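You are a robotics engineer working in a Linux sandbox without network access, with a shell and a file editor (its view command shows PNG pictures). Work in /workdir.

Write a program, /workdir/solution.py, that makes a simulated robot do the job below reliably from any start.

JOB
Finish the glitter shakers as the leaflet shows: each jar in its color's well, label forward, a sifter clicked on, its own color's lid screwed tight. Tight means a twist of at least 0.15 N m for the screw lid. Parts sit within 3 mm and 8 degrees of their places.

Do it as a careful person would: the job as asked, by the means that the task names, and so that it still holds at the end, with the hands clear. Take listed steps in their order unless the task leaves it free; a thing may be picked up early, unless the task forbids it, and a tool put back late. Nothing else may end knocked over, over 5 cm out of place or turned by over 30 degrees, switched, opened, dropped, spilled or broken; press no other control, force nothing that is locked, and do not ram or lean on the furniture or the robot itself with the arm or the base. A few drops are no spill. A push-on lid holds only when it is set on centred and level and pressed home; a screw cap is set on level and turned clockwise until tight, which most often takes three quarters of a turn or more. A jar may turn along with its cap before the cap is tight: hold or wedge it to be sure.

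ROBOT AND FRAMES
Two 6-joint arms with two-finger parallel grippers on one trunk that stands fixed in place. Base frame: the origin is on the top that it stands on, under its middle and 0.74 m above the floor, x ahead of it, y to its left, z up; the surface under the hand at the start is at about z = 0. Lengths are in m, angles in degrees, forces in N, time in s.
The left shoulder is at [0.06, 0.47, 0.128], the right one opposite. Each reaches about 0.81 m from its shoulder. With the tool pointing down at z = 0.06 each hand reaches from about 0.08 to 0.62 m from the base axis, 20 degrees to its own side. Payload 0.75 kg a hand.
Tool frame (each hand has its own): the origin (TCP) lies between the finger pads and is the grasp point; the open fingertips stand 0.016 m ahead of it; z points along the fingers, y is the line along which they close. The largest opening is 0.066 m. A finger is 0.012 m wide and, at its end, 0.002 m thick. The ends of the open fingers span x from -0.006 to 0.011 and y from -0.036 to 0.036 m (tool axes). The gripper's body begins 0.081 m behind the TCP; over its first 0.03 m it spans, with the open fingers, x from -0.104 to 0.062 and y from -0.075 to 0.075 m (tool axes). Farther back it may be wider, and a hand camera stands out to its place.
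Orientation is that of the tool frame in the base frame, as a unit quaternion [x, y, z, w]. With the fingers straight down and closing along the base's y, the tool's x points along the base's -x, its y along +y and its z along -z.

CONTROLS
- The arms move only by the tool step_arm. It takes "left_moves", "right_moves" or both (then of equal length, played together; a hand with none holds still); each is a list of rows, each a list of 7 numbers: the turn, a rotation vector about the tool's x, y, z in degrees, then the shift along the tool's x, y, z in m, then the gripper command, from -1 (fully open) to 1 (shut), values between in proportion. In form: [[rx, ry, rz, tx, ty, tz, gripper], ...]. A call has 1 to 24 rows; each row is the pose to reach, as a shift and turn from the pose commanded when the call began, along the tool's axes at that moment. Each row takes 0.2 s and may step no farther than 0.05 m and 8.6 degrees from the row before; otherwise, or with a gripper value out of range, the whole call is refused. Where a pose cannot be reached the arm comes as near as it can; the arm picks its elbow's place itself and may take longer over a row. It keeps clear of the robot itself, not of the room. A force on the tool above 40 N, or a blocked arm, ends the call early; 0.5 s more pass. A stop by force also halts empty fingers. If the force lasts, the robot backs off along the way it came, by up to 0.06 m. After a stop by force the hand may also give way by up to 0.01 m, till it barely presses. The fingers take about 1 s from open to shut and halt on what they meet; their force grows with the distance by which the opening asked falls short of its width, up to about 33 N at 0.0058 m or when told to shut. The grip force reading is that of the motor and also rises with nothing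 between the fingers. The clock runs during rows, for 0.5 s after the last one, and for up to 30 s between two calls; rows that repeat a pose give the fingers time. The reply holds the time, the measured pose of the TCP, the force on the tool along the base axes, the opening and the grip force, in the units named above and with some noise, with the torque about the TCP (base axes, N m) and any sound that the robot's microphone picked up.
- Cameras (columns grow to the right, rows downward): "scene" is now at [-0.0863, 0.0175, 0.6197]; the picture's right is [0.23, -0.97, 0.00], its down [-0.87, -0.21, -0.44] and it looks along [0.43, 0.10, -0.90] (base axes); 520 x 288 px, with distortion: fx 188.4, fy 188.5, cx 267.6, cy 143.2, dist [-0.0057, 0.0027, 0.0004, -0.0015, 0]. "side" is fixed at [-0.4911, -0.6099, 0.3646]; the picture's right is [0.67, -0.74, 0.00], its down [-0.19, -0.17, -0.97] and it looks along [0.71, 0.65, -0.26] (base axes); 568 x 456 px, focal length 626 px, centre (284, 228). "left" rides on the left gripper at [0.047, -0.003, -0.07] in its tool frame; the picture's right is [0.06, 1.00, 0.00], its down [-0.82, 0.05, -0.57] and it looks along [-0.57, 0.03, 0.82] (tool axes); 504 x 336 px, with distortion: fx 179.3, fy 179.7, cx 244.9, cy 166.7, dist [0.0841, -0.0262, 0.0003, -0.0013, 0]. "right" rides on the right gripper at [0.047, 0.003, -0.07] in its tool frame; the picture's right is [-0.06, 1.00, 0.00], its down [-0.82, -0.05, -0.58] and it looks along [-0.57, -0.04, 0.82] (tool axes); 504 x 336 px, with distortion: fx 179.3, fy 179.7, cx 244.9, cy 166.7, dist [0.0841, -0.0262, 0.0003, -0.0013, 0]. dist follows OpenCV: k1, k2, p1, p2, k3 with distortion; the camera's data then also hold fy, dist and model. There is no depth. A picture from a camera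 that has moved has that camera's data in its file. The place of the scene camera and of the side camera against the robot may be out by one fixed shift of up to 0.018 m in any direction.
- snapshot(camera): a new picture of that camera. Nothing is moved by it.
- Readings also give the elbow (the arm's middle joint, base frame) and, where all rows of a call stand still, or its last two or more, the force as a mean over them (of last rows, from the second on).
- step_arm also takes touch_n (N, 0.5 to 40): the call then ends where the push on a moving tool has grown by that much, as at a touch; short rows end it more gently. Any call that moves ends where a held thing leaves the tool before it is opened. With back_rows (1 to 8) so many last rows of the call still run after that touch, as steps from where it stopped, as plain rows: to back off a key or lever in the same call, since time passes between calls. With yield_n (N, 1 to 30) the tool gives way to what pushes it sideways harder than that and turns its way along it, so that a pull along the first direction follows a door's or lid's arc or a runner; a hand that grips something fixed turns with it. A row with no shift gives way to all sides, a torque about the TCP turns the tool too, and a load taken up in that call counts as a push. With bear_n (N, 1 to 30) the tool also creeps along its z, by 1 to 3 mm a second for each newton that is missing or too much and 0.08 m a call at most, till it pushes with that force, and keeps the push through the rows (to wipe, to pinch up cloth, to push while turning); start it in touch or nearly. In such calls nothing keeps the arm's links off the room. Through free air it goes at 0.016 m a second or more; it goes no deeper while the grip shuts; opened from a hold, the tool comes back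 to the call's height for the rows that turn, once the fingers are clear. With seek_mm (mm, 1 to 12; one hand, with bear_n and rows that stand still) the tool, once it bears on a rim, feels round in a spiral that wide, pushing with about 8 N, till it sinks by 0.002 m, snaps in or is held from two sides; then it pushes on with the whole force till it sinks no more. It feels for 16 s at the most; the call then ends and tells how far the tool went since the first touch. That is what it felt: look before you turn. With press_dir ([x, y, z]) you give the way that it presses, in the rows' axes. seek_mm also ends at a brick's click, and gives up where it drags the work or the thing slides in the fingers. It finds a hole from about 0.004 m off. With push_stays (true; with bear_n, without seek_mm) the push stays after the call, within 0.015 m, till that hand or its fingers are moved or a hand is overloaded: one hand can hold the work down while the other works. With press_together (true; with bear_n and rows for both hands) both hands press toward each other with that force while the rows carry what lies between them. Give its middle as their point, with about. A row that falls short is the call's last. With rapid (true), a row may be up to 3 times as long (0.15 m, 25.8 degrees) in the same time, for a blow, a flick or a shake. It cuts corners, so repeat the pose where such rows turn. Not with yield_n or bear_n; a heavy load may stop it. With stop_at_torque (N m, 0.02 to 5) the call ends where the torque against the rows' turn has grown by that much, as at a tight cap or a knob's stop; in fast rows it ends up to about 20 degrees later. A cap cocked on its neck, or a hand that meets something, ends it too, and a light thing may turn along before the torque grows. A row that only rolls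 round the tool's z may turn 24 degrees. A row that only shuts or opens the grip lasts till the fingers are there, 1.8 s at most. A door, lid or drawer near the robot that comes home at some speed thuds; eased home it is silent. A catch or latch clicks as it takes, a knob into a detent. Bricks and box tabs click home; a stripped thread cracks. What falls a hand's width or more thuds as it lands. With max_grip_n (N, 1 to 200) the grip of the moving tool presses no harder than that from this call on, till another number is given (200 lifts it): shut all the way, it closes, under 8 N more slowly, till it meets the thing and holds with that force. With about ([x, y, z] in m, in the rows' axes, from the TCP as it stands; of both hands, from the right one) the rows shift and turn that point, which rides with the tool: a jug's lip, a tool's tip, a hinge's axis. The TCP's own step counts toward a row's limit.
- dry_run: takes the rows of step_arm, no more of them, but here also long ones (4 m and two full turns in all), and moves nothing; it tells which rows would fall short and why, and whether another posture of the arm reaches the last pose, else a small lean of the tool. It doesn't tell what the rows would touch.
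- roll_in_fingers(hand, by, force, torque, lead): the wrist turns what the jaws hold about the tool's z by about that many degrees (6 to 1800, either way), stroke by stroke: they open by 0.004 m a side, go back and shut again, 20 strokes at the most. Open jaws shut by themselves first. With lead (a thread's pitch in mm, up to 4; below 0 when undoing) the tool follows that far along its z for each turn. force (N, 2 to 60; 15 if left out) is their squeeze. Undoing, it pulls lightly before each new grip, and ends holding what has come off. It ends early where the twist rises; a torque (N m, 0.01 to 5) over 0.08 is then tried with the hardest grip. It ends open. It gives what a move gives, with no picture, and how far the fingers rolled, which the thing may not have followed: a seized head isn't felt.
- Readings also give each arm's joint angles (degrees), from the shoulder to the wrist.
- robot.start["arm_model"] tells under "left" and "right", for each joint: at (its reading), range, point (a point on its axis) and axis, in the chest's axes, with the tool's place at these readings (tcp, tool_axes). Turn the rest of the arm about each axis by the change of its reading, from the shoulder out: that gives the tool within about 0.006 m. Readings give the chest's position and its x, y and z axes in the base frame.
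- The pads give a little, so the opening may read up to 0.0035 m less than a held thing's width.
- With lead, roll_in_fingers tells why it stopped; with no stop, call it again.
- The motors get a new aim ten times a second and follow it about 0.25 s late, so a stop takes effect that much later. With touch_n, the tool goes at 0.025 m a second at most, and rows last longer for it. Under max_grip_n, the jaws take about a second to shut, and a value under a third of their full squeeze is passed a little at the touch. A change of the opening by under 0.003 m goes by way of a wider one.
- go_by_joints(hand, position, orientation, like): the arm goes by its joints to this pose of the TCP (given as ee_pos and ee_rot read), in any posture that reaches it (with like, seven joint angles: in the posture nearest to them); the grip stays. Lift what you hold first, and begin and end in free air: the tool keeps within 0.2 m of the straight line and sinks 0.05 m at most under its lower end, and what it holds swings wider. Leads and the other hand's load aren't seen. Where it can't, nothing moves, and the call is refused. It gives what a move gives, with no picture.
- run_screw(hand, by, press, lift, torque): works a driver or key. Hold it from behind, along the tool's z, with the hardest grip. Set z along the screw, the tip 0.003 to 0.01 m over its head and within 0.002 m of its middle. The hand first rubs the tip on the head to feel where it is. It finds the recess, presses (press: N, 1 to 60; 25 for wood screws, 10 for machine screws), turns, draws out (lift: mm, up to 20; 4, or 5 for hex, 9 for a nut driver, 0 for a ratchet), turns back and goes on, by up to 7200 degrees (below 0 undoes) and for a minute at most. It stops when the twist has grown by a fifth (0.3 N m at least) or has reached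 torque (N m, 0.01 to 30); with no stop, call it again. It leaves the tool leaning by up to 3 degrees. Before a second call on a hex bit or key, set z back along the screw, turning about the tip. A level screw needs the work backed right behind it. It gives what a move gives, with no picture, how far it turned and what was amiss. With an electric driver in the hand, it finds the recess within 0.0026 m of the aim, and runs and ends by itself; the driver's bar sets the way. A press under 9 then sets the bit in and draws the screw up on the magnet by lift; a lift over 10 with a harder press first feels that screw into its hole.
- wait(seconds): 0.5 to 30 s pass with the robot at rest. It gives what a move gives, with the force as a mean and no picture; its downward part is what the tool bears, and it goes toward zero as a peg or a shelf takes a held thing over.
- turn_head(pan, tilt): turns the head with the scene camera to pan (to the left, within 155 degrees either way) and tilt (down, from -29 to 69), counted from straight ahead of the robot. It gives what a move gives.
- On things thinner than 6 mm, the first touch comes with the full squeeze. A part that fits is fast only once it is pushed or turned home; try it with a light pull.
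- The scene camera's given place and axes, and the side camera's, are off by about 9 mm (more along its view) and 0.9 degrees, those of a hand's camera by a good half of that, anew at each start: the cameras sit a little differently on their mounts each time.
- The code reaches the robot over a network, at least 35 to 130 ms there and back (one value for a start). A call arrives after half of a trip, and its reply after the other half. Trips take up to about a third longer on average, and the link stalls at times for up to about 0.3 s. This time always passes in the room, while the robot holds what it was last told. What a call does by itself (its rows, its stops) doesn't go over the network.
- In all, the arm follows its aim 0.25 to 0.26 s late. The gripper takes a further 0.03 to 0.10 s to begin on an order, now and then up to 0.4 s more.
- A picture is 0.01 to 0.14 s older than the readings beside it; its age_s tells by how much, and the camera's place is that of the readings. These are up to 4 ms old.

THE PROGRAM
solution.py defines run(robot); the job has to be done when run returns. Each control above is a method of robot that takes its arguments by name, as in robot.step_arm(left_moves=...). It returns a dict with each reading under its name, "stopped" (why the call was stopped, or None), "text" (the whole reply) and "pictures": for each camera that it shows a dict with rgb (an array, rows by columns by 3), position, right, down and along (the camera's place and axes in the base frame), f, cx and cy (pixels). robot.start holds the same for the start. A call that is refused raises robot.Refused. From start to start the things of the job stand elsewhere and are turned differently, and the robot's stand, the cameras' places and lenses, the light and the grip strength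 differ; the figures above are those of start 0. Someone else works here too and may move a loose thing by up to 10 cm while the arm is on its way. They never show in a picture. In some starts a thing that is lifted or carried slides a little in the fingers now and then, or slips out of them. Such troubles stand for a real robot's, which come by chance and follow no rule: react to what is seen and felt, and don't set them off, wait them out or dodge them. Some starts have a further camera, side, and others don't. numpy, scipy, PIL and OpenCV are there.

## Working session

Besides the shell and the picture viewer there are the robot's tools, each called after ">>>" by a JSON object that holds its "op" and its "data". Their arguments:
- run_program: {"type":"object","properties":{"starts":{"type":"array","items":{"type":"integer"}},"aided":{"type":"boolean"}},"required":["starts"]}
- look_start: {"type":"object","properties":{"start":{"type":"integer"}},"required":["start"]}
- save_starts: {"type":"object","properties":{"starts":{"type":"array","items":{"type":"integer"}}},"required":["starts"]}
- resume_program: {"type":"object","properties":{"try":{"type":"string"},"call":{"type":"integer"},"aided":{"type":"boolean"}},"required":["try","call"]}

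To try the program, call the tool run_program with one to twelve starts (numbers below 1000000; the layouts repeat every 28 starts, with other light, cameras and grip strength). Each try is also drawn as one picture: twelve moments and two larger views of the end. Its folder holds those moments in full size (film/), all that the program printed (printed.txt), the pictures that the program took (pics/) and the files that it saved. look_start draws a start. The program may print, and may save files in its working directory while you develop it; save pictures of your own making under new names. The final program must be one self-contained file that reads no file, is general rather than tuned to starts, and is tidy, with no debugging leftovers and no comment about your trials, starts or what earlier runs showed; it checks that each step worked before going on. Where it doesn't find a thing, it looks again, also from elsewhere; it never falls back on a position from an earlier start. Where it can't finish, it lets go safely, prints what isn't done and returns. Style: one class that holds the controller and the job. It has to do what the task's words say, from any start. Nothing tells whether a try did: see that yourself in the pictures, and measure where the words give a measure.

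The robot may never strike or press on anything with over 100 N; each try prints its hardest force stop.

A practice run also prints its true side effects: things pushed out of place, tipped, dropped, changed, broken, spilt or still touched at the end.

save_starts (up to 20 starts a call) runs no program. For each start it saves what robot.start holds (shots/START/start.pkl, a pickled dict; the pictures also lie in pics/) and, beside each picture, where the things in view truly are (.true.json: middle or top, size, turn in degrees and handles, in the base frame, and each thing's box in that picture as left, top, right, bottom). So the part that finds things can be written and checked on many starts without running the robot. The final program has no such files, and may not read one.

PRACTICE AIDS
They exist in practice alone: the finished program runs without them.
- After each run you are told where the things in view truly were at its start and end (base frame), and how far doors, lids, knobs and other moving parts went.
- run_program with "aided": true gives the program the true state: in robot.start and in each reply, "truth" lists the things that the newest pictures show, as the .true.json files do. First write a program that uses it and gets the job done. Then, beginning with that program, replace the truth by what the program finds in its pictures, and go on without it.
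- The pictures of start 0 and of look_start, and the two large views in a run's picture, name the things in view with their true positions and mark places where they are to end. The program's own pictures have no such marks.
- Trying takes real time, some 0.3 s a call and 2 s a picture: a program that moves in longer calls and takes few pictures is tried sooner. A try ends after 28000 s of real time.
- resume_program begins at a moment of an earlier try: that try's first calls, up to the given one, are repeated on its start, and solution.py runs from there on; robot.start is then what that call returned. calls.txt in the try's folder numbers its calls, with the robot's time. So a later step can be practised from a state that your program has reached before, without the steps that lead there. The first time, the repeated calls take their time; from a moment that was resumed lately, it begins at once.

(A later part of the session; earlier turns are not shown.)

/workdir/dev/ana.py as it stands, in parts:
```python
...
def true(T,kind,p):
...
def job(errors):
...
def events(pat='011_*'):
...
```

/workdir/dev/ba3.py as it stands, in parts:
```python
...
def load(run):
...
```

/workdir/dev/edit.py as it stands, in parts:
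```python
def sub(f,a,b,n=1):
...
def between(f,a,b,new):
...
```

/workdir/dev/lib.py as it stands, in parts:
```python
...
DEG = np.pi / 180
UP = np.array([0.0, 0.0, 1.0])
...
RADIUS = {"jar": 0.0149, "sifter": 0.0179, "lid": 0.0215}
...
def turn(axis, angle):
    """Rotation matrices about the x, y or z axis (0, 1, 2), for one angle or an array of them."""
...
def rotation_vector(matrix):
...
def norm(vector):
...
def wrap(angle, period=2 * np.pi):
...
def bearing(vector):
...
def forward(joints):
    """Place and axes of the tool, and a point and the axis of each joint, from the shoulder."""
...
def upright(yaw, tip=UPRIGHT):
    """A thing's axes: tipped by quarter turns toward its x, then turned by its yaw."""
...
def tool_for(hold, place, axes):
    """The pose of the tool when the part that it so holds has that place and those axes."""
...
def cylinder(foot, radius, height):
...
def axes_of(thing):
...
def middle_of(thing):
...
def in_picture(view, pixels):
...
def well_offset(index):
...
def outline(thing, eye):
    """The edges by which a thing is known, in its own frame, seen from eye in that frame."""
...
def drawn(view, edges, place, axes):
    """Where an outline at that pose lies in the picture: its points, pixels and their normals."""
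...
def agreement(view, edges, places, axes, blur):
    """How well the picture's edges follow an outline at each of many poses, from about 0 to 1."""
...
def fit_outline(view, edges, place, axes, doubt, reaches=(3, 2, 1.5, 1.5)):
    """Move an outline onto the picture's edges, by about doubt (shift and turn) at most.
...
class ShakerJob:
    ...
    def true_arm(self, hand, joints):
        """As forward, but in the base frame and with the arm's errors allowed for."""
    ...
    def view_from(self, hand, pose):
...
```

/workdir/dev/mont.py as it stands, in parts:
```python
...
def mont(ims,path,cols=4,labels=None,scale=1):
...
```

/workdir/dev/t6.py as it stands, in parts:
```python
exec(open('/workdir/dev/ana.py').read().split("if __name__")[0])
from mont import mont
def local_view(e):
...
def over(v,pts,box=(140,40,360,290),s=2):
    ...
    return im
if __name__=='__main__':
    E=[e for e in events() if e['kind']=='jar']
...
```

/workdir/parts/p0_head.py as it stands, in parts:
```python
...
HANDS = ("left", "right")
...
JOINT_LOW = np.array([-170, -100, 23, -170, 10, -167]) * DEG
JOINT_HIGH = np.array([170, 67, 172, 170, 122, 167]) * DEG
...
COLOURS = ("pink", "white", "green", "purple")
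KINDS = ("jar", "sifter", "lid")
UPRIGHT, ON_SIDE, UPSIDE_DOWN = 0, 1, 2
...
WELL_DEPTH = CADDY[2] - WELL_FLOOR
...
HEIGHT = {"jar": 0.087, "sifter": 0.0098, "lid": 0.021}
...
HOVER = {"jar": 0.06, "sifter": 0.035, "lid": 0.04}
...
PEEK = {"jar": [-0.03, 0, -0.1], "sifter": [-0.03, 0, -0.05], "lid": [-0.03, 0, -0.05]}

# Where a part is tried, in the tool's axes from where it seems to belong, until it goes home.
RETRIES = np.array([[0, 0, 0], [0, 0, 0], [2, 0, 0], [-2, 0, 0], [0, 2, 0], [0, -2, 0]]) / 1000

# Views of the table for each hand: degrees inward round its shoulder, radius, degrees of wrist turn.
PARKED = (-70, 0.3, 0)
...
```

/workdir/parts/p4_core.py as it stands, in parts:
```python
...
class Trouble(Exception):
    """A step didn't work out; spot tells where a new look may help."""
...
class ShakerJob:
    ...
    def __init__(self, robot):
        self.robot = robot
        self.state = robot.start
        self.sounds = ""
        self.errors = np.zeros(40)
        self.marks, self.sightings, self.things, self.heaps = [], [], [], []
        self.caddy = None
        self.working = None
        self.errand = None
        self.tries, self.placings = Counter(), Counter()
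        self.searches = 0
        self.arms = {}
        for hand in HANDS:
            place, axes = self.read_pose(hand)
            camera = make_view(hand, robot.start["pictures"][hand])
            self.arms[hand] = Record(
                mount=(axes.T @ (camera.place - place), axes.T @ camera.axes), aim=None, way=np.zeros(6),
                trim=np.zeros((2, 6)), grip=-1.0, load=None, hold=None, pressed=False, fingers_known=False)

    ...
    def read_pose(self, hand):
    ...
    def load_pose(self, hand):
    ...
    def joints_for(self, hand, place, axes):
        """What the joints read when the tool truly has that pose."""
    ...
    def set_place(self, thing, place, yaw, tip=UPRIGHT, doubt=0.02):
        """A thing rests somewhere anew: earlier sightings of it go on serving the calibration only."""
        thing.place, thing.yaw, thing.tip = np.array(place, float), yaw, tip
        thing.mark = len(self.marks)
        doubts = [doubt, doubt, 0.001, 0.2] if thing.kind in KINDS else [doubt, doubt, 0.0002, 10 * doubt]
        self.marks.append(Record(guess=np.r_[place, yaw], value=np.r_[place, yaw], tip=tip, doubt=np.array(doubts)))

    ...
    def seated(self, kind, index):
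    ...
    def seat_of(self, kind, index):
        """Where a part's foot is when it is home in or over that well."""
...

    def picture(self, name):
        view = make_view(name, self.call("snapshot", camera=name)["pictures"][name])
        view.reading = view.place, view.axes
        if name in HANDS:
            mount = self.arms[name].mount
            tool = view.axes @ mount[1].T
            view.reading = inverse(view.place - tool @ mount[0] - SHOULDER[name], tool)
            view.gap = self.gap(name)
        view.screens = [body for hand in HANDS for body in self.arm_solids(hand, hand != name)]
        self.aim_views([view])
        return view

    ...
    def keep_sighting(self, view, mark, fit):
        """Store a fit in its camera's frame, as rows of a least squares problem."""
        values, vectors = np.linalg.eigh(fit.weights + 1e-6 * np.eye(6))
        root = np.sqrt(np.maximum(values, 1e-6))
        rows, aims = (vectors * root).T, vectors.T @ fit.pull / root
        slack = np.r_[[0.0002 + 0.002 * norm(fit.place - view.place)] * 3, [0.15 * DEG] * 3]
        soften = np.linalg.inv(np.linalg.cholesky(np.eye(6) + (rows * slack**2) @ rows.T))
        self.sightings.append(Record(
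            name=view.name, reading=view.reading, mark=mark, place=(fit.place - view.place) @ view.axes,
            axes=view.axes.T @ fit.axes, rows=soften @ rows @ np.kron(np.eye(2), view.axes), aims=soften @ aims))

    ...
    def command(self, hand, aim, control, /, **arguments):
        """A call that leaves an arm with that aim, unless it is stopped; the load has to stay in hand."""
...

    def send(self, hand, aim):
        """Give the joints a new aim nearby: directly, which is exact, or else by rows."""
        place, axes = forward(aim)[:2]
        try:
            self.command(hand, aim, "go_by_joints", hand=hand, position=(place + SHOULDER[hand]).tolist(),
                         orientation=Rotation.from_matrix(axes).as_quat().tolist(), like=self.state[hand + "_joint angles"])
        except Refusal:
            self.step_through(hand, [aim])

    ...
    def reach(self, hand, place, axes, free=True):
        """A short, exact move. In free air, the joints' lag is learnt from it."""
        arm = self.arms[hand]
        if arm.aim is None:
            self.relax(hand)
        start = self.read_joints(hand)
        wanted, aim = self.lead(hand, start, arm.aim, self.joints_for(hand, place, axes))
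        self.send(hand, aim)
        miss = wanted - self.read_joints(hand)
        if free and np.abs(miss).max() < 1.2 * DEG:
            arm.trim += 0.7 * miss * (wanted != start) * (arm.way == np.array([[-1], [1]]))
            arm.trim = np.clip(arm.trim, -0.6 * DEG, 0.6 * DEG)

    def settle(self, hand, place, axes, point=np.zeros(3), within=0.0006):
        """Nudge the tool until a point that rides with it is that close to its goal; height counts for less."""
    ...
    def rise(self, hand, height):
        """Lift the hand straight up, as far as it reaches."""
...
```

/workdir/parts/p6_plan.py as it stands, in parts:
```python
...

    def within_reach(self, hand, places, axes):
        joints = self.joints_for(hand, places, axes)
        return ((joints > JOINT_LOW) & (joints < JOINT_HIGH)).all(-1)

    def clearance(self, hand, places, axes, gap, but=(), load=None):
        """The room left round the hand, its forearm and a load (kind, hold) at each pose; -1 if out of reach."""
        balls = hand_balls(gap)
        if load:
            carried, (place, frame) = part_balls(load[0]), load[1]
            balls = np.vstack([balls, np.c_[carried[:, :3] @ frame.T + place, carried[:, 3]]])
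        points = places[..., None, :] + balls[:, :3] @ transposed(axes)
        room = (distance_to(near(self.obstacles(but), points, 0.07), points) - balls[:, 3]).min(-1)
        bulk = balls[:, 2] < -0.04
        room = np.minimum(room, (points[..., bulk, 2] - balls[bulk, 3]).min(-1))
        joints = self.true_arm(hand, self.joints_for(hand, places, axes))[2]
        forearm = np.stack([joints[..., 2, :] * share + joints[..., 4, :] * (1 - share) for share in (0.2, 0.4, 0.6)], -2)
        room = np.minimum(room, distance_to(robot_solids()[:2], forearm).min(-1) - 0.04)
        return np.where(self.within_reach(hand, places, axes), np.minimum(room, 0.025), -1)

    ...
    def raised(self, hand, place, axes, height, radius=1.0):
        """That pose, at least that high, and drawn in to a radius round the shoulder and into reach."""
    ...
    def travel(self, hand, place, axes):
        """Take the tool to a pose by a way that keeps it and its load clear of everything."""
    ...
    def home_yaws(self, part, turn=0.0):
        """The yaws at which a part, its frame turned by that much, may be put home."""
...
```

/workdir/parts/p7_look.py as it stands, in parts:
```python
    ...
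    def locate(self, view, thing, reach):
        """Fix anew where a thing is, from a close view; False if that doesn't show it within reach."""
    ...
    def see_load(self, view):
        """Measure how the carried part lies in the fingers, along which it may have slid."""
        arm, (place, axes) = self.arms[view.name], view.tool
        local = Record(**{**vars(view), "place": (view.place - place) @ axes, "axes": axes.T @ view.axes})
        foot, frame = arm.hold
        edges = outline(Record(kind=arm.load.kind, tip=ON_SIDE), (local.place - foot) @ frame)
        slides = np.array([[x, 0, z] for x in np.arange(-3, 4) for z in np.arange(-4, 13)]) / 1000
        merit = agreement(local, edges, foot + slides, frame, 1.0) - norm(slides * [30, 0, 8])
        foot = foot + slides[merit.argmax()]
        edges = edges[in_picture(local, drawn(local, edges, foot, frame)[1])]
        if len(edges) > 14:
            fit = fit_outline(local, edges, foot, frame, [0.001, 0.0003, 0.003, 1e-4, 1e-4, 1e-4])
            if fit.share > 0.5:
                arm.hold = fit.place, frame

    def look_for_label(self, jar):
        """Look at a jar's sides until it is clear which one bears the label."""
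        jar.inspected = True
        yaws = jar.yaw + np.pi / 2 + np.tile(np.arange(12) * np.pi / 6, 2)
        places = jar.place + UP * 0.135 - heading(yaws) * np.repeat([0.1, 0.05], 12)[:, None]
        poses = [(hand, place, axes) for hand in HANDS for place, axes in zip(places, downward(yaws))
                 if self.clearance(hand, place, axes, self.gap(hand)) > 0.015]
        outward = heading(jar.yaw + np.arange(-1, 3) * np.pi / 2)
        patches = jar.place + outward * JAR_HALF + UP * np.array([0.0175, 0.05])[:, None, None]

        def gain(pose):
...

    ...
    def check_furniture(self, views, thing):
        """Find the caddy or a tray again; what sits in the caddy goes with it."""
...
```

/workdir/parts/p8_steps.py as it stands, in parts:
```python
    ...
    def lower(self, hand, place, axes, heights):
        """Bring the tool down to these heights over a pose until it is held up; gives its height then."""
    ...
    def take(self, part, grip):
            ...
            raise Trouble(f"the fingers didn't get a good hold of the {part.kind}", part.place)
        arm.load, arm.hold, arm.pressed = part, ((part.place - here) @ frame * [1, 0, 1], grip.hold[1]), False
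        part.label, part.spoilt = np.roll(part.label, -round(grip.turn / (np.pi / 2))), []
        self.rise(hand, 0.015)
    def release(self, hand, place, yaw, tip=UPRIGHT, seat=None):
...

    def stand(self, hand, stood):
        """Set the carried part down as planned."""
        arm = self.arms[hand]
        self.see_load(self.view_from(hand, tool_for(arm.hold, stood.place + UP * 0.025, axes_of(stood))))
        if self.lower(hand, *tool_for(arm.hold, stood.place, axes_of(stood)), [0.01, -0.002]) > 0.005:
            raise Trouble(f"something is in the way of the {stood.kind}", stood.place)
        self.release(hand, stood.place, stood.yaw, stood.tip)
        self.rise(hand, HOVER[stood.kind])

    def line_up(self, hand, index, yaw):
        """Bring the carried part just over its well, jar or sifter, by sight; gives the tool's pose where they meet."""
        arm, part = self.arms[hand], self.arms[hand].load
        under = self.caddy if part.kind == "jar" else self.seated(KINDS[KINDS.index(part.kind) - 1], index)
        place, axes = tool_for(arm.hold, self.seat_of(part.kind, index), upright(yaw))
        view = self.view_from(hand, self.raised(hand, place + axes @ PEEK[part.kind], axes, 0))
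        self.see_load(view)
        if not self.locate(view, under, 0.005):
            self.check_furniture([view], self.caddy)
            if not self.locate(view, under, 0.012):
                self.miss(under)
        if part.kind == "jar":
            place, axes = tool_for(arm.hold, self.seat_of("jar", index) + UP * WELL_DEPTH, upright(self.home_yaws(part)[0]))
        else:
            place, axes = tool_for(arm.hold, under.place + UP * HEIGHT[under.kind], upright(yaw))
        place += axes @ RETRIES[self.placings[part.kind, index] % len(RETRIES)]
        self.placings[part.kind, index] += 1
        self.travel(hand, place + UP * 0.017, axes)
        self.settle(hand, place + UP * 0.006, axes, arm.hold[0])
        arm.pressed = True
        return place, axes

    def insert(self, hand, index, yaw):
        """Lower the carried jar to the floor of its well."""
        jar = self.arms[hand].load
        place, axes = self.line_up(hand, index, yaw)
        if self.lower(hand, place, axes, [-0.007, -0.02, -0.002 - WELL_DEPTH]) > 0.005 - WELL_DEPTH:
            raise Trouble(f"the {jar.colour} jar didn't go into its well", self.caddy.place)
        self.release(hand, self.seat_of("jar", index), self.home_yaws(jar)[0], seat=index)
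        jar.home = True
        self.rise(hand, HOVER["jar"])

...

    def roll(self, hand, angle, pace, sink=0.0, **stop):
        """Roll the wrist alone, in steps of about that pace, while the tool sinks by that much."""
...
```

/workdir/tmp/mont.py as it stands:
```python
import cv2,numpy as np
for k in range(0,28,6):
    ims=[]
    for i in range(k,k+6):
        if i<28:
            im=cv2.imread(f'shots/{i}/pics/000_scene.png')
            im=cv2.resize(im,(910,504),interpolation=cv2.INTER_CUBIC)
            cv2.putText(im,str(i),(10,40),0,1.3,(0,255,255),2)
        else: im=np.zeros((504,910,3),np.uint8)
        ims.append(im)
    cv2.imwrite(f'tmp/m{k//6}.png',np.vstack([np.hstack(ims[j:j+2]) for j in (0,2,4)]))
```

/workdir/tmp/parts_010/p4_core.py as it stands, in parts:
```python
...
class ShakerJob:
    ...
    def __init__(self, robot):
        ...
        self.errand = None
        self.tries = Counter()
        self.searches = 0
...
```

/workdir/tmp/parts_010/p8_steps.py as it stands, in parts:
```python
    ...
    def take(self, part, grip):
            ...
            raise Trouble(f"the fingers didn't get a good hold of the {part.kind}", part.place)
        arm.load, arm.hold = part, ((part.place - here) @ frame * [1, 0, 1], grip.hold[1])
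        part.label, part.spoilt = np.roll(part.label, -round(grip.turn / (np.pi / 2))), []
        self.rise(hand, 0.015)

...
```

View /workdir/tmp/a.png

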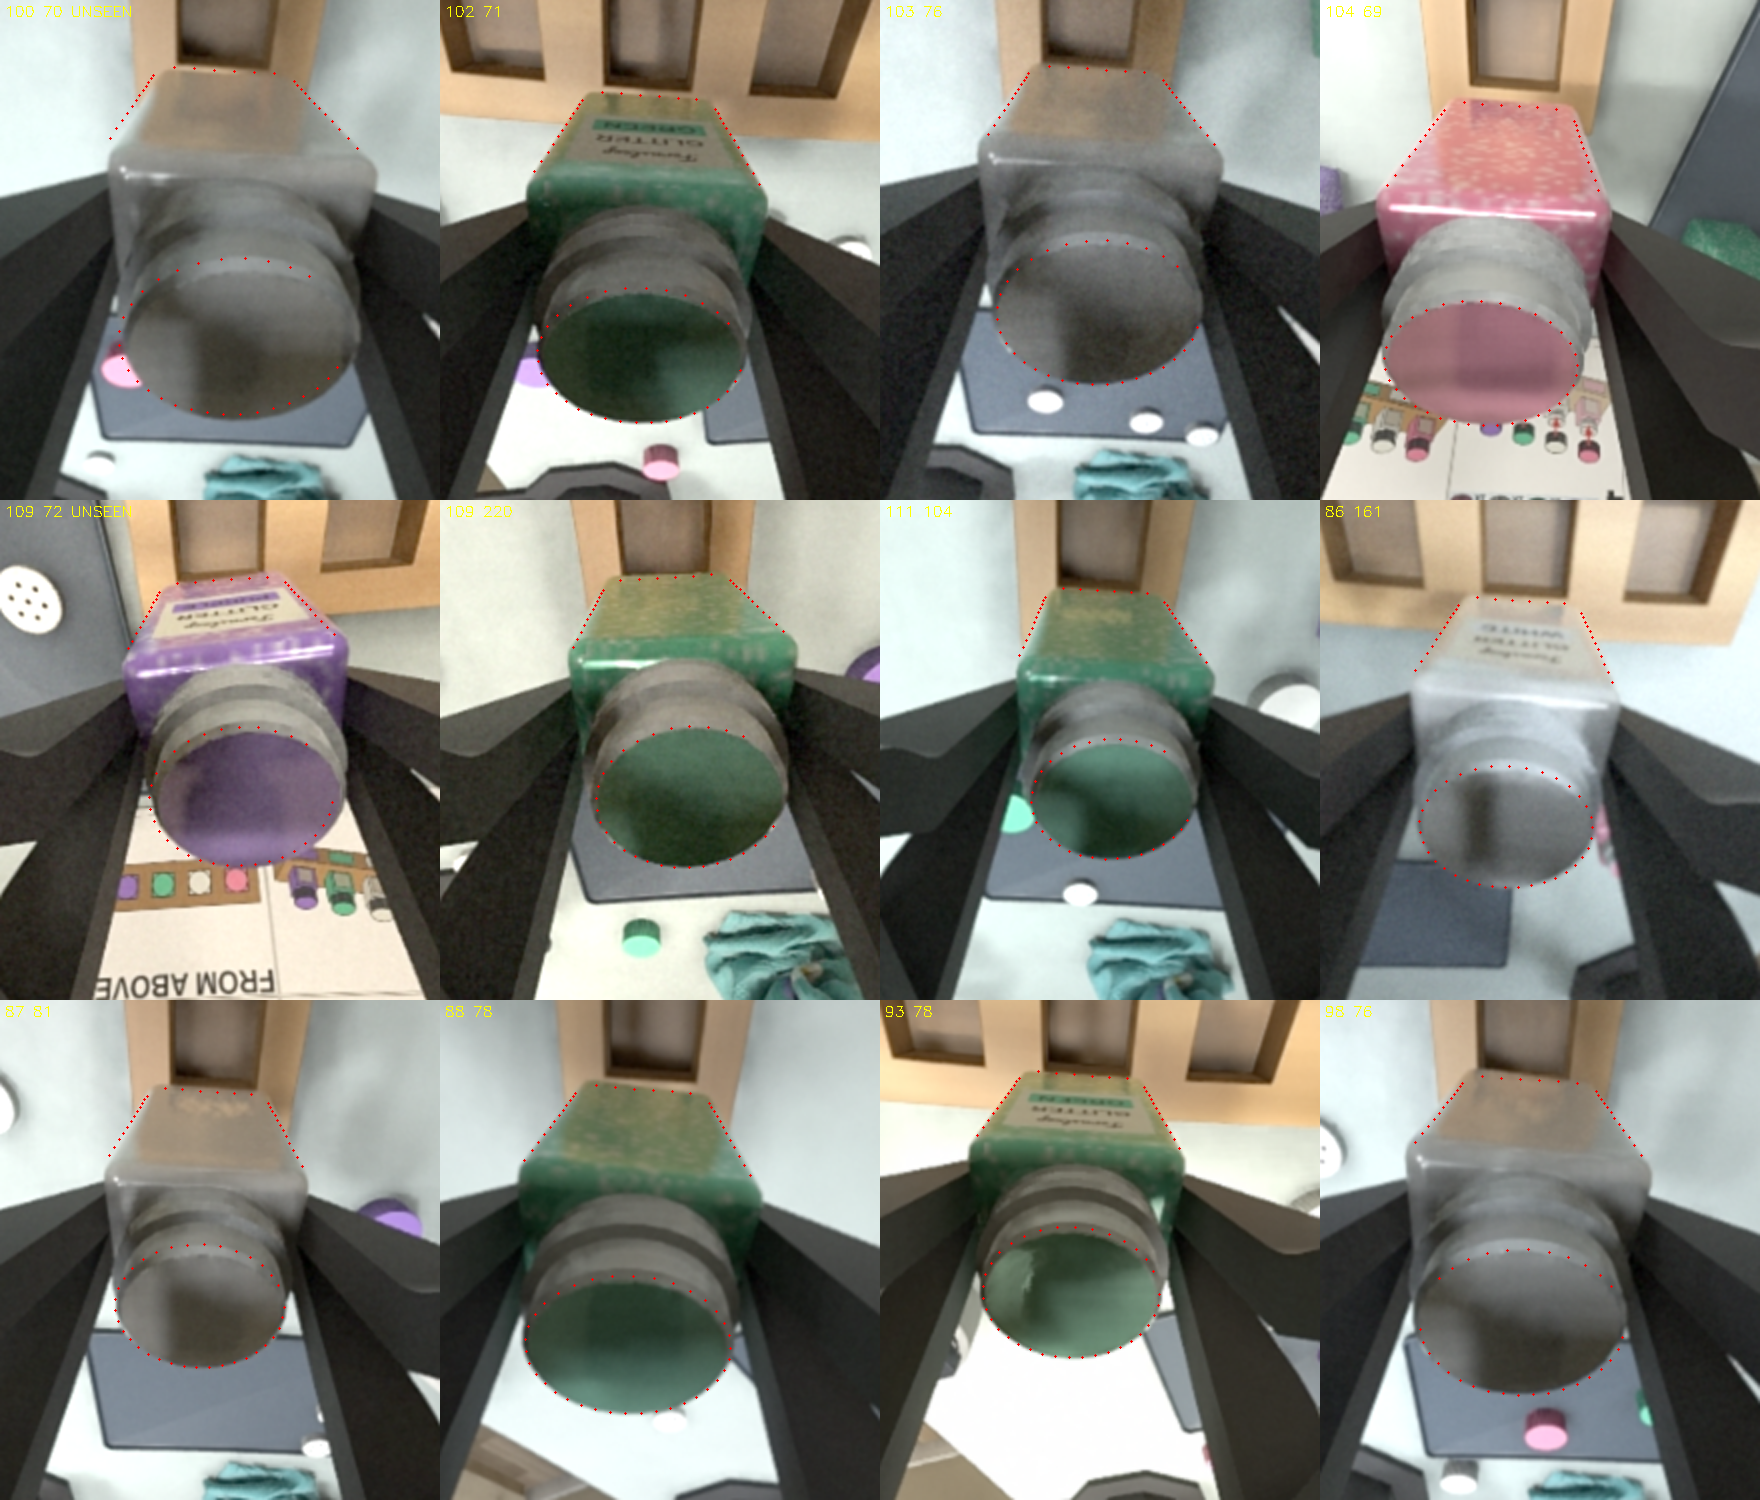

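```bash
cd /workdir && export OMP_NUM_THREADS=1; cat > dev/t7.py <<'EOF'
exec(open('/workdir/dev/t6.py').read().split("if __name__")[0].replace("exec(open('/workdir/dev/ana.py').read().split(\"","exec(open('/workdir/dev/ana.py').read().split('if __name__')[0])#") if 0 else open('/workdir/dev/t6.py').read().rsplit("if __name__",1)[0])
def see(L,kind,hold,doubt,zs):
    foot,frame=hold
    edges=outline(Record(kind=kind,tip=1),(L.place-foot)@frame)
    slides=np.array(list(product(np.arange(-4,5),np.arange(-2,3)*.7,zs)))/1000
    merit=agreement(L,edges,foot+slides,frame,1.0)-norm(slides*[20,20,4])
    foot=foot+slides[merit.argmax()]
    edges=outline(Record(kind=kind,tip=1),(L.place-foot)@frame)
    edges=edges[in_picture(L,drawn(L,edges,foot,frame)[1])]
    return fit_outline(L,edges,foot,frame,doubt,(5,3,2,1.5,1.5)),edges
if __name__=='__main__':
  E=[e for e in events() if e['kind']=='jar']; V=[local_view(e) for e in E]
  for name,doubt,R in (('old',[.001,.0003,.003,1e-4,1e-4,1e-4],.0149),('yaw',[.002,.0007,.003,1e-4,1e-4,4*DEG],.0149),('all',[.002,.0007,.003,.5*DEG,1.5*DEG,4*DEG],.0149),('all',[.002,.0007,.003,.5*DEG,1.5*DEG,4*DEG],.0145),('yaw',[.002,.0007,.003,1e-4,1e-4,4*DEG],.0145)):
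    rows=[]; RADIUS['jar']=R
    for e,(v,L) in zip(E,V):
        f,ed=see(L,'jar',e['hold0'],doubt,np.arange(-4,28)); p,a=job(e['errors']).true_arm(e['hand'],e['reading'])[:2]
        mid=p+a@(f.place+f.axes[:,2]*.0435); t=true(e['truth0'],'jar',mid); ax=a@f.axes
        tu=true(e['truth'],'caddy',e['under'].place); A=np.array(tu['centre'])+turn(2,tu['yaw']*DEG)@well_offset(e['index'])-(e['under'].place+UP*.019+axes_of(e['under'])@well_offset(e['index']))
        dy=wrap(t['yaw']*DEG-bearing(ax[:,0]),np.pi/2)/DEG; rv=rotation_vector(f.axes@e['hold0'][1].T)/DEG
        rows.append([*((t['centre']-mid-A)@a*1e3),dy,*rv,f.share,t['tilt']])
    r=np.array(rows); print(name,R,'mean',r.mean(0),'\n    sd',r.std(0),'share',np.percentile(r[:,7],[0,10,50])*10,'maxyaw',np.sort(np.abs(r[:,3]))[-4:])
EOF
python3 dev/t7.py
```

```text
old 0.0149 mean [ 0.5  0.0  0.3 -0.5  0.0  0.0 -0.0  0.7  0.4] 
    sd [ 0.6  0.8  0.6  2.1  0.0  0.0  0.0  0.1  0.5] share [ 4.8  5.8  6.5] maxyaw [ 3.4  3.7  5.8  7.5]
yaw 0.0149 mean [ 0.4  0.1  0.3 -0.4 -0.0  0.0  0.1  0.7  0.4] 
    sd [ 0.6  0.7  0.6  3.5  0.0  0.0  3.4  0.1  0.5] share [ 5.3  5.7  6.6] maxyaw [ 6.1  6.5  7.3  9.3]
all 0.0149 mean [ 0.4  0.1  0.1  0.1 -0.0  0.7  0.7  0.8  0.4] 
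    sd [ 0.5  0.8  0.7  1.9  0.3  0.6  2.3  0.1  0.5] share [ 6.6  7.4  8.1] maxyaw [ 4.0  4.4  4.9  7.5]
all 0.0145 mean [ 0.2  0.1  0.7  0.7 -0.0  0.3  1.2  0.8  0.4] 
    sd [ 0.5  0.8  0.6  2.2  0.3  0.4  2.5  0.1  0.5] share [ 6.8  7.6  8.2] maxyaw [ 4.2  4.3  4.9  6.1]
yaw 0.0145 mean [ 0.2  0.1  0.8  0.4 -0.0  0.0  1.0  0.8  0.4] 
    sd [ 0.5  0.7  0.6  2.3  0.0  0.0  2.7  0.1  0.5] share [ 6.2  6.9  7.8] maxyaw [ 4.1  5.1  5.8  6.3]
```

```bash
cd /workdir && export OMP_NUM_THREADS=1; cat > dev/t8.py <<'EOF'
exec(open('/workdir/dev/t7.py').read().rsplit("if __name__",1)[0])
E=[e for e in events() if e['kind']=='jar']; V=[local_view(e) for e in E]
print(true(E[0]['truth0'],'jar',E[0]['load'][0]))
doubt=[.002,.0007,.003,.5*DEG,1.5*DEG,4*DEG]
F=[see(L,'jar',e['hold0'],doubt,np.arange(-4,28))[0] for e,(v,L) in zip(E,V)]
ims=[];lab=[]
for e,(v,L),f in list(zip(E,V,F)):
    p,a=job(e['errors']).true_arm(e['hand'],e['reading'])[:2]; mid=p+a@(f.place+f.axes[:,2]*.0435); t=true(e['truth0'],'jar',mid); ax=a@f.axes
    dy=wrap(t['yaw']*DEG-bearing(ax[:,0]),np.pi/2)/DEG
    if abs(dy)>2.7:
        ed=outline(Record(kind='jar',tip=1),(L.place-f.place)@f.axes)
        ims.append(over(L,[drawn(L,ed,f.place,f.axes)[0],drawn(L,ed,f.place,f.axes@turn(2,dy*DEG))[0]],(170,50,330,170),3.5)); lab.append('%s %d err %.1f fit %.1f'%(e['run'][9:],e['n'],dy,rotation_vector(f.axes@e['hold0'][1].T)[2]/DEG))
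mont(ims[:9],'/workdir/tmp/a.png',3,lab)
EOF
python3 dev/t8.py
```

```text
{'name': 'glitter jar', 'centre': [0.279, 0.104, 0.154], 'size': [0.041, 0.041, 0.087], 'yaw': -90.0, 'tilt': 0, 'foot_top_z': [0.111, 0.198]}
```

View /workdir/tmp/a.png

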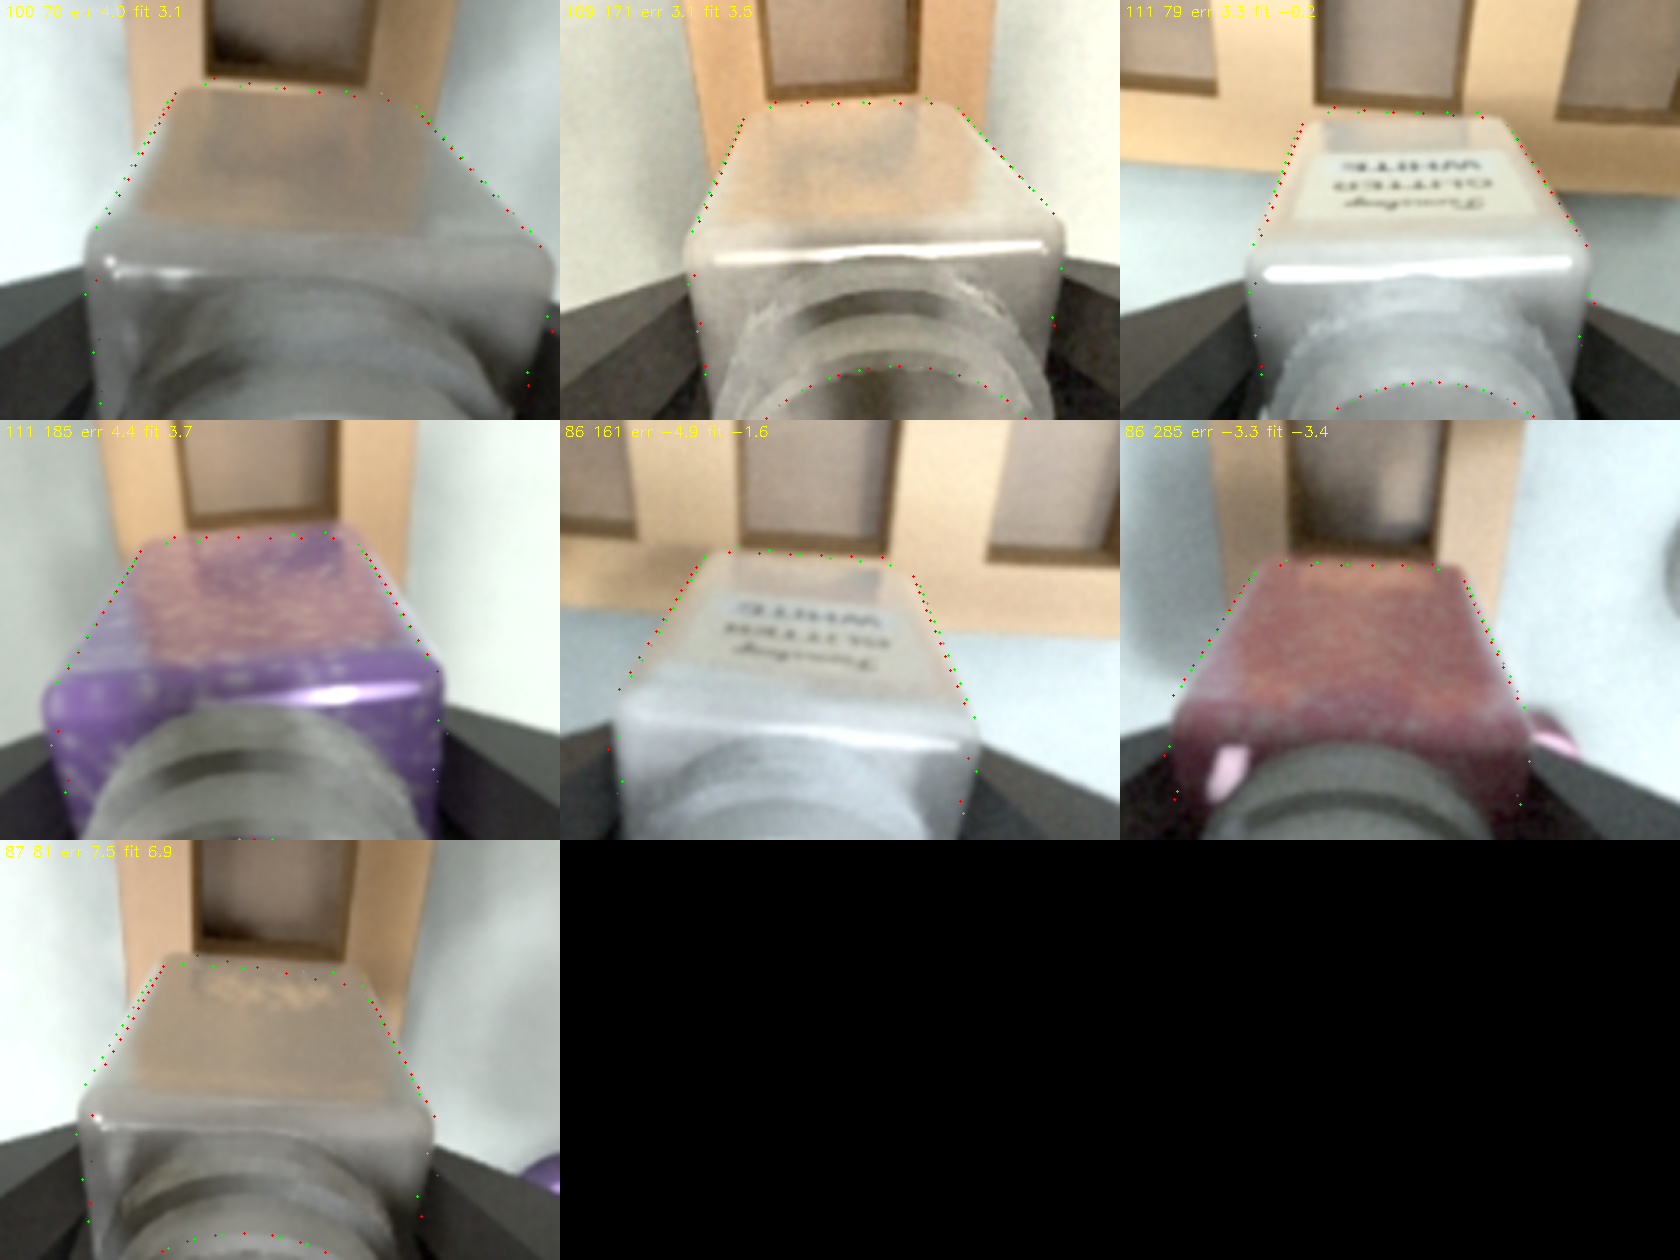

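```bash
cd /workdir && export OMP_NUM_THREADS=1; cp -r parts parts_011; cat > /tmp/e1.py <<'EOF'
exec(open('dev/edit.py').read())
# rest before pictures
sub('p4_core.py','''    def picture(self, name):
        view =''','''    def picture(self, name):
        if name in HANDS:
            self.come_to_rest(name)
        view =''')
sub('p4_core.py','''    def send(self, hand, aim):''','''    def come_to_rest(self, hand):
        """An arm creeps on after a move, which would blur what its readings and pictures tell."""
        for _ in range(6):
            before = self.read_pose(hand)[0]
            self.command(hand, self.arms[hand].aim, "wait", seconds=0.5)
            if norm(self.read_pose(hand)[0] - before) < 0.0004:
                break

    def send(self, hand, aim):''')
sub('p4_core.py','''        self.send(hand, aim)
        miss = wanted''','''        self.send(hand, aim)
        if free:
            self.come_to_rest(hand)
        miss = wanted''')
# yaw prior
sub('p4_core.py','''        doubts = [doubt, doubt, 0.001, 0.2] if thing.kind in KINDS else [doubt, doubt, 0.0002, 10 * doubt]
        self.marks.append(Record(guess=np.r_[place, yaw], value=np.r_[place, yaw], tip=tip, doubt=np.array(doubts)))''',
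'''        level, spin = (0.001, 2.5 * DEG) if thing.kind in KINDS else (0.0002, 0.15 * DEG)
        self.marks.append(Record(guess=np.r_[place, yaw], value=np.r_[place, yaw], tip=tip, spin=spin,
                                 doubt=np.array([doubt, doubt, level, 10 * doubt])))''')
sub('p4_core.py','''        slack = np.r_[[0.0002 + 0.002 * norm(fit.place - view.place)] * 3, [0.15 * DEG] * 3]''',
'''        spin = 0.15 * DEG if mark is None else self.marks[mark].spin
        slack = np.r_[[0.0002 + 0.002 * norm(fit.place - view.place)] * 3, 0.15 * DEG, 0.15 * DEG, spin]''')
# see_load
between('p7_look.py','''        edges = outline(Record(kind=arm.load.kind''','''    def look_for_label''','''        shape = Record(kind=arm.load.kind, tip=ON_SIDE)
        edges = outline(shape, (local.place - foot) @ frame)
        depths = np.arange(-4, min(1000 * HEIGHT[shape.kind], 28))
        slides = np.array(list(product(np.arange(-4, 5), np.arange(-2, 3) * 0.7, depths))) / 1000
        foot = foot + slides[np.argmax(agreement(local, edges, foot + slides, frame, 1.0) - norm(slides * [25, 25, 5]))]
        edges = outline(shape, (local.place - foot) @ frame)
        edges = edges[in_picture(local, drawn(local, edges, foot, frame)[1])]
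        if len(edges) > 14:
            fit = fit_outline(local, edges, foot, frame, [0.0015, 0.0005, 0.003, 1e-4, 1e-4, 1e-4])
            if fit.share > 0.45:
                arm.hold = fit.place, frame

''')
# reach guard
between('p6_plan.py','''    def within_reach''','''    def clearance''','''    def within_reach(self, hand, places, axes):
        """Whether the joints' ranges allow these poses, and the robot's guard round the arm's own base."""
        joints = self.joints_for(hand, places, axes)
        place, tool = forward(joints)[:2]
        body = (place - 0.12 * tool[..., 2]) * [1, 1, 0]
        guard = 0.146 + 0.045 * np.abs((tool[..., 1] * body).sum(-1)) / norm(body)
        return ((joints > JOINT_LOW) & (joints < JOINT_HIGH)).all(-1) & ((norm(body) > guard) | (places[..., 2] > 0.12))

''')
# feel for the opening
between('p0_head.py','''# Where a part is tried''','''# Views of the table''','''# Where a part is tried, in the tool's axes from where it seems to belong, until it goes in or over.
PROBES = np.array([[0, 0, 0], [2, 0, 0], [-2, 0, 0], [1, 1.7, 0], [-1, -1.7, 0], [1, -1.7, 0], [-1, 1.7, 0]]) / 1000

''')
sub('p4_core.py','''        self.tries, self.placings = Counter(), Counter()''','''        self.tries = Counter()''')
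sub('p4_core.py','pressed=False, ','pressed=False, balked=False, ')
sub('p8_steps.py','''        arm.load, arm.hold, arm.pressed = part, ((part.place - here) @ frame * [1, 0, 1], grip.hold[1]), False
''','''        arm.load, arm.hold = part, ((part.place - here) @ frame * [1, 0, 1], grip.hold[1])
        arm.pressed = arm.balked = False
''')
between('p8_steps.py','''    def stand(self''','''    def roll(self''','''    def stand(self, hand, stood):
        """Set the carried part down as planned. Held up early at a second spot too, it has slid in the fingers."""
        arm = self.arms[hand]
        self.see_load(self.view_from(hand, tool_for(arm.hold, stood.place + UP * 0.035, axes_of(stood))))
        heights = [0.026, 0.018, 0.01, 0.004, -0.002]
        if self.lower(hand, *tool_for(arm.hold, stood.place, axes_of(stood)), heights) > 0.005 and not arm.balked:
            arm.balked = True
            self.heaps.append(cylinder(middle_of(stood) * [1, 1, 0], 0.02, 0.02))
            raise Trouble(f"something is in the way of the {stood.kind}", stood.place)
        self.release(hand, stood.place, stood.yaw, stood.tip)
        self.rise(hand, HOVER[stood.kind])

    def line_up(self, hand, index, yaw):
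        """Look at the carried part and at its well, jar or sifter; gives the tool's pose where they meet."""
        arm, part = self.arms[hand], self.arms[hand].load
        under = self.caddy if part.kind == "jar" else self.seated(KINDS[KINDS.index(part.kind) - 1], index)
        place, axes = tool_for(arm.hold, self.seat_of(part.kind, index), upright(yaw))
        view = self.view_from(hand, self.raised(hand, place + axes @ PEEK[part.kind], axes, 0))
        self.see_load(view)
        if not self.locate(view, under, 0.005):
            self.check_furniture([view], self.caddy)
            if not self.locate(view, under, 0.012):
                self.miss(under)
        if part.kind == "jar":
            return tool_for(arm.hold, self.seat_of("jar", index) + UP * WELL_DEPTH, upright(self.home_yaws(part)[0]))
        return tool_for(arm.hold, under.place + UP * HEIGHT[under.kind], upright(yaw))

    def engage(self, hand, index, yaw):
        """Lower the carried part a little way into or over its seat, feeling round if it stands on the rim."""
        arm = self.arms[hand]
        place, axes = self.line_up(hand, index, yaw)
        self.travel(hand, place + UP * 0.018, axes)
        self.reach(hand, place + UP * 0.011, axes)
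        arm.pressed, self.sounds = True, ""
        for spot in place + PROBES @ axes.T:
            self.settle(hand, spot + UP * 0.005, axes, arm.hold[0], 0.0005)
            if all(self.lower(hand, spot, axes, [-depth]) < 0.0025 - depth for depth in (0.003, 0.006)):
                return spot, axes
            self.reach(hand, spot + UP * 0.007, axes, free=False)
        raise Trouble(f"the {arm.load.kind} keeps standing on the rim of its seat", self.caddy.place)

    def insert(self, hand, index, yaw):
        """Lower the carried jar to the floor of its well."""
        jar = self.arms[hand].load
        place, axes = self.engage(hand, index, yaw)
        if self.lower(hand, place, axes, [-0.013, -0.021, -0.002 - WELL_DEPTH]) > 0.005 - WELL_DEPTH:
            raise Trouble(f"the {jar.colour} jar didn't go into its well", self.caddy.place)
        self.release(hand, self.seat_of("jar", index), self.home_yaws(jar)[0], seat=index)
        jar.home = True
        self.rise(hand, HOVER["jar"])

    def click_on(self, hand, index, yaw):
        """Press the carried sifter onto a jar until it snaps, and a little more."""
        sifter = self.arms[hand].load
        place, axes = self.engage(hand, index, yaw)
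        for depth in np.arange(0.009, 0.025, 0.003):
            snapped = "snap" in self.sounds
            left = self.lower(hand, place, axes, [-depth])
            if snapped or left + depth > 0.009:
                break
        if "snap" not in self.sounds:
            raise Trouble(f"the sifter didn't click onto the {COLOURS[index]} jar", self.caddy.place)
        self.release(hand, self.seat_of("sifter", index), yaw, seat=index)
        sifter.home = True
        self.rise(hand, HOVER["sifter"])

    def set_on(self, hand, index, yaw):
        """Set the carried lid over the sifter onto its jar's thread."""
        place, axes = self.engage(hand, index, yaw)
        if self.lower(hand, place, axes, [-0.011, -0.017]) > -0.009:
            raise Trouble(f"the {COLOURS[index]} lid didn't go onto its jar", self.caddy.place)
        self.release(hand, self.load_pose(hand)[0], yaw, seat=index)

''')
EOF
python3 /tmp/e1.py && python3 dev/build.py && (python3 dev/plantest.py $(seq 0 13) > tmp/pt1.txt 2>&1 & python3 dev/plantest.py $(seq 14 27) > tmp/pt2.txt 2>&1; wait); cat tmp/pt1.txt tmp/pt2.txt | cut -c1-220
```

```text
0 16 9s 12 lJ lJ lJ rJ rS lS rS > lS rS > lS lL rL rL > lL rL > lL
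1 16 6s 12 lJ lJ lJ lJ lS rS rS rS > lS lL lL rL rL
2 16 7s 12 lJ lJ lJ > rJ lJ > rJ rS rS rS lS > rS rL rL rL rL(p10) > rL
3 16 10s 12 lJ lJ lJ lJ > rJ rS lS rS > lS rS > lS lL rL rL > lL rL(p10) > lL
4 16 8s 12 lJ lJ lJ lJ rS rS rS > lS rS > lS lL rL rL > lL rL > lL
5 15 7s 12 lJ lJ lJ lJ lS lS rS rS rL rL rL > lL rL > lL
6 15 6s 12 rJ lJ lJ lJ > rJ rS rS rS rS > lS rL rL rL rL > lL
7 15 6s 12 lJ lJ lJ lJ(p12) > lJ lS rS rS rS(p12) > lS lL rL rL rL > lL
8 16 9s 12 lJ lJ lJ lJ > rJ rS rS rS > lS rS(p26) > lS rL rL rL > lL rL > lL
9 16 14s 12 lJ lJ lJ lJ rS > lS rS > lS rS > lS rS > lS lL rL > lL rL > lL rL > lL
10 16 12s 12 lJ lJ lJ lJ lS rS > lS rS > lS rS(p10) > lS lL rL > lL rL > lL rL > lL
11 16 9s 12 lJ lJ lJ lJ > rJ rS rS lS lS rL rL(p12) > lL rL > lL rL(p10) > rL
12 16 9s 12 lJ lJ lJ lJ(r2.8) lS lS rS rS > lS rL rL > lL rL > lL rL > lL
13 15 11s 12 lJ lJ lJ lJ lS rS(p12) > lS rS > lS rS > lS lL rL > lL rL(p12) > lL rL > lL
14 16 8s 12 lJ lJ lJ(r0.8) lJ > rJ rS rS lS rS > lS rL rL rL > lL rL > lL
15 16 9s 12 lJ lJ lJ lJ > rJ rS rS rS > lS rS > lS rL rL rL > lL rL > lL
16 16 12s 12 lJ lJ lJ lJ rS rS > lS rS(p12) > lS rS > lS lL rL(r1.0) rL > lL rL > lL
17 16 7s 12 lJ lJ rJ lJ > rJ rS rS rS rS(p12) > lS rL rL rL rL > lL
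18 16 11s 12 lJ lJ lJ lJ lS rS > lS rS > lS rS > lS lL rL > lL rL > lL rL > lL
19 15 6s 12 lJ lJ lJ lJ lS rS rS rS^(r0.9) > lS lL lL lL rL
20 16 10s 12 lJ lJ lJ lJ lS lS(p10) > lS rS > lS rS > lS lL rL > lL rL > lL rL > lL
21 16 11s 12 lJ lJ lJ lJ lS lS rS > lS rS > lS lL rL > lL rL > lL rL > lL
22 16 8s 12 lJ lJ lJ lJ lS lS rS rS > lS lL rL rL > lL rL > lL
23 15 11s 12 lJ lJ lJ lJ(p12) > lJ lS rS > lS rS > lS rS > lS lL rL > lL rL > lL rL > lL
24 16 10s 12 lJ lJ lJ lJ lS lS rS rS > lS lL lL rL(p10) > lL rL > lL
25 16 9s 12 lJ lJ lJ > rJ lJ > rJ rS rS rS(p10) > rS rS(p12) > lS rL rL rL(r2.2) rL > lL
26 16 7s 12 lJ rJ lJ(p18) > rJ lJ > rJ rS rS rS lS rL rL rL rL > lL
27 15 9s 12 lJ lJ rJ(p26) > lJ lJ(p12) > rJ rS rS lS rS > lS rL rL > lL rL > lL rL(p24) > rL
```

```bash
cd /workdir && grep -nE "TAKE|TROUBLE|STAND" runs/011_start104/out.txt | cut -c1-140 | head -40; python3 - <<'EOF'
import json,glob
T={}
for f in glob.glob('/workdir/shots/20/pics/*.true.json'):
    for t in json.load(open(f))['things']: T[(t['name'],tuple(t['centre']))]=t
for t in T.values(): print({k:v for k,v in t.items() if k!='box'})
EOF
```

```text
2:#56 92s TAKE jarpi left for 0 gap 58 h 54.0 pitch 0 [305.   396.98   4.36]
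11:#81 130s TAKE jarwh left for 1 gap 58 h 54.0 pitch 0 [410.79 172.59  -0.39]
20:#105 159s TAKE jargr left for 2 gap 58 h 54.0 pitch 0 [417.72 301.24   4.48]
29:#132 190s TAKE jarpu left for 3 gap 58 h 54.0 pitch 0 [403.81  17.74  -0.86]
38:#160 221s TAKE sif left for 2 gap 54 h 2.5 pitch 0 [160.11  50.48  -0.77]
51:#190 250s TAKE sif right for 0 gap 54 h 2.5 pitch 0 [ 219.64 -191.36    4.27]
58:#203 271s STAND sif [195.   0.   0.]
62:#206 274s TROUBLE something is in the way of the sifter
72:#216 291s STAND sif [195.   0.   0.]
76:#219 298s TROUBLE something is in the way of the sifter
82:#229 315s STAND sif [195.   0.   0.]
86:#232 322s TROUBLE something is in the way of the sifter
92:#242 339s STAND sif [195.   0.   0.]
96:#246 346s TROUBLE something is in the way of the sifter
99:#248 349s TROUBLE the sifter slipped out of the fingers
104:#264 383s TAKE sif left for 0 gap 54 h 2.5 pitch 10 [466.79  27.75  -0.22]
109:#277 399s STAND sif [420. 150.   0.]
112:#284 406s TAKE sif left for 3 gap 54 h 2.5 pitch 0 [420. 150.   0.]
{'name': 'shaker caddy', 'centre': [0.191, 0.147, 0.019], 'size': [0.3, 0.084, 0.038], 'yaw': -178.0, 'tilt': 0, 'foot_top_z': [0.0, 0.038]}
{'name': 'glitter jar', 'centre': [0.308, 0.395, 0.048], 'size': [0.041, 0.041, 0.087], 'yaw': 162.0, 'tilt': 0, 'foot_top_z': [0.004, 0.091]}
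{'name': 'glitter jar', 'centre': [0.413, 0.171, 0.044], 'size': [0.041, 0.041, 0.087], 'yaw': 70.0, 'tilt': 0, 'foot_top_z': [0.0, 0.087]}
{'name': 'glitter jar', 'centre': [0.42, 0.299, 0.048], 'size': [0.041, 0.041, 0.087], 'yaw': 88.0, 'tilt': 0, 'foot_top_z': [0.004, 0.091]}
{'name': 'glitter jar', 'centre': [0.406, 0.016, 0.044], 'size': [0.041, 0.041, 0.087], 'yaw': 83.0, 'tilt': 0, 'foot_top_z': [0.0, 0.087]}
{'name': 'sifter', 'centre': [0.468, 0.026, 0.005], 'size': [0.036, 0.036, 0.01], 'yaw': -72.0, 'tilt': 0, 'foot_top_z': [0.0, 0.01]}
{'name': 'screw lid', 'centre': [0.222, -0.106, 0.011], 'size': [0.043, 0.043, 0.021], 'yaw': -145.0, 'tilt': 0, 'foot_top_z': [0.0, 0.021]}
{'name': 'sifter', 'centre': [0.465, -0.076, 0.005], 'size': [0.036, 0.036, 0.01], 'yaw': 18.0, 'tilt': 0, 'foot_top_z': [0.0, 0.01]}
{'name': 'screw lid', 'centre': [0.557, -0.237, 0.011], 'size': [0.043, 0.043, 0.021], 'yaw': 111.0, 'tilt': 0, 'foot_top_z': [0.0, 0.021]}
{'name': 'sifter', 'centre': [0.163, 0.049, 0.005], 'size': [0.036, 0.036, 0.01], 'yaw': -68.0, 'tilt': 0, 'foot_top_z': [0.0, 0.01]}
{'name': 'screw lid', 'centre': [0.276, -0.211, 0.015], 'size': [0.043, 0.043, 0.021], 'yaw': 5.0, 'tilt': 0, 'foot_top_z': [0.004, 0.025]}
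{'name': 'sifter', 'centre': [0.222, -0.192, 0.01], 'size': [0.036, 0.036, 0.01], 'yaw': 0.0, 'tilt': 1, 'foot_top_z': [0.005, 0.015]}
{'name': 'screw lid', 'centre': [0.292, -0.048, 0.011], 'size': [0.043, 0.043, 0.021], 'yaw': 95.0, 'tilt': 0, 'foot_top_z': [0.0, 0.021]}
{'name': 'jar tray', 'centre': [0.36, 0.36, 0.005], 'size': [0.2, 0.2, 0.01], 'yaw': -97.0, 'tilt': 0, 'foot_top_z': [0.0, 0.01]}
{'name': 'lid tray', 'centre': [0.365, -0.235, 0.005], 'size': [0.2, 0.29, 0.01], 'yaw': -90.0, 'tilt': 0, 'foot_top_z': [0.0, 0.01]}
{'name': 'shaker leaflet', 'centre': [0.627, 0.055, 0.133], 'size': [0.42, 0.193, 0.265], 'yaw': -90.0, 'tilt': 0, 'foot_top_z': [0.0, 0.265]}
```

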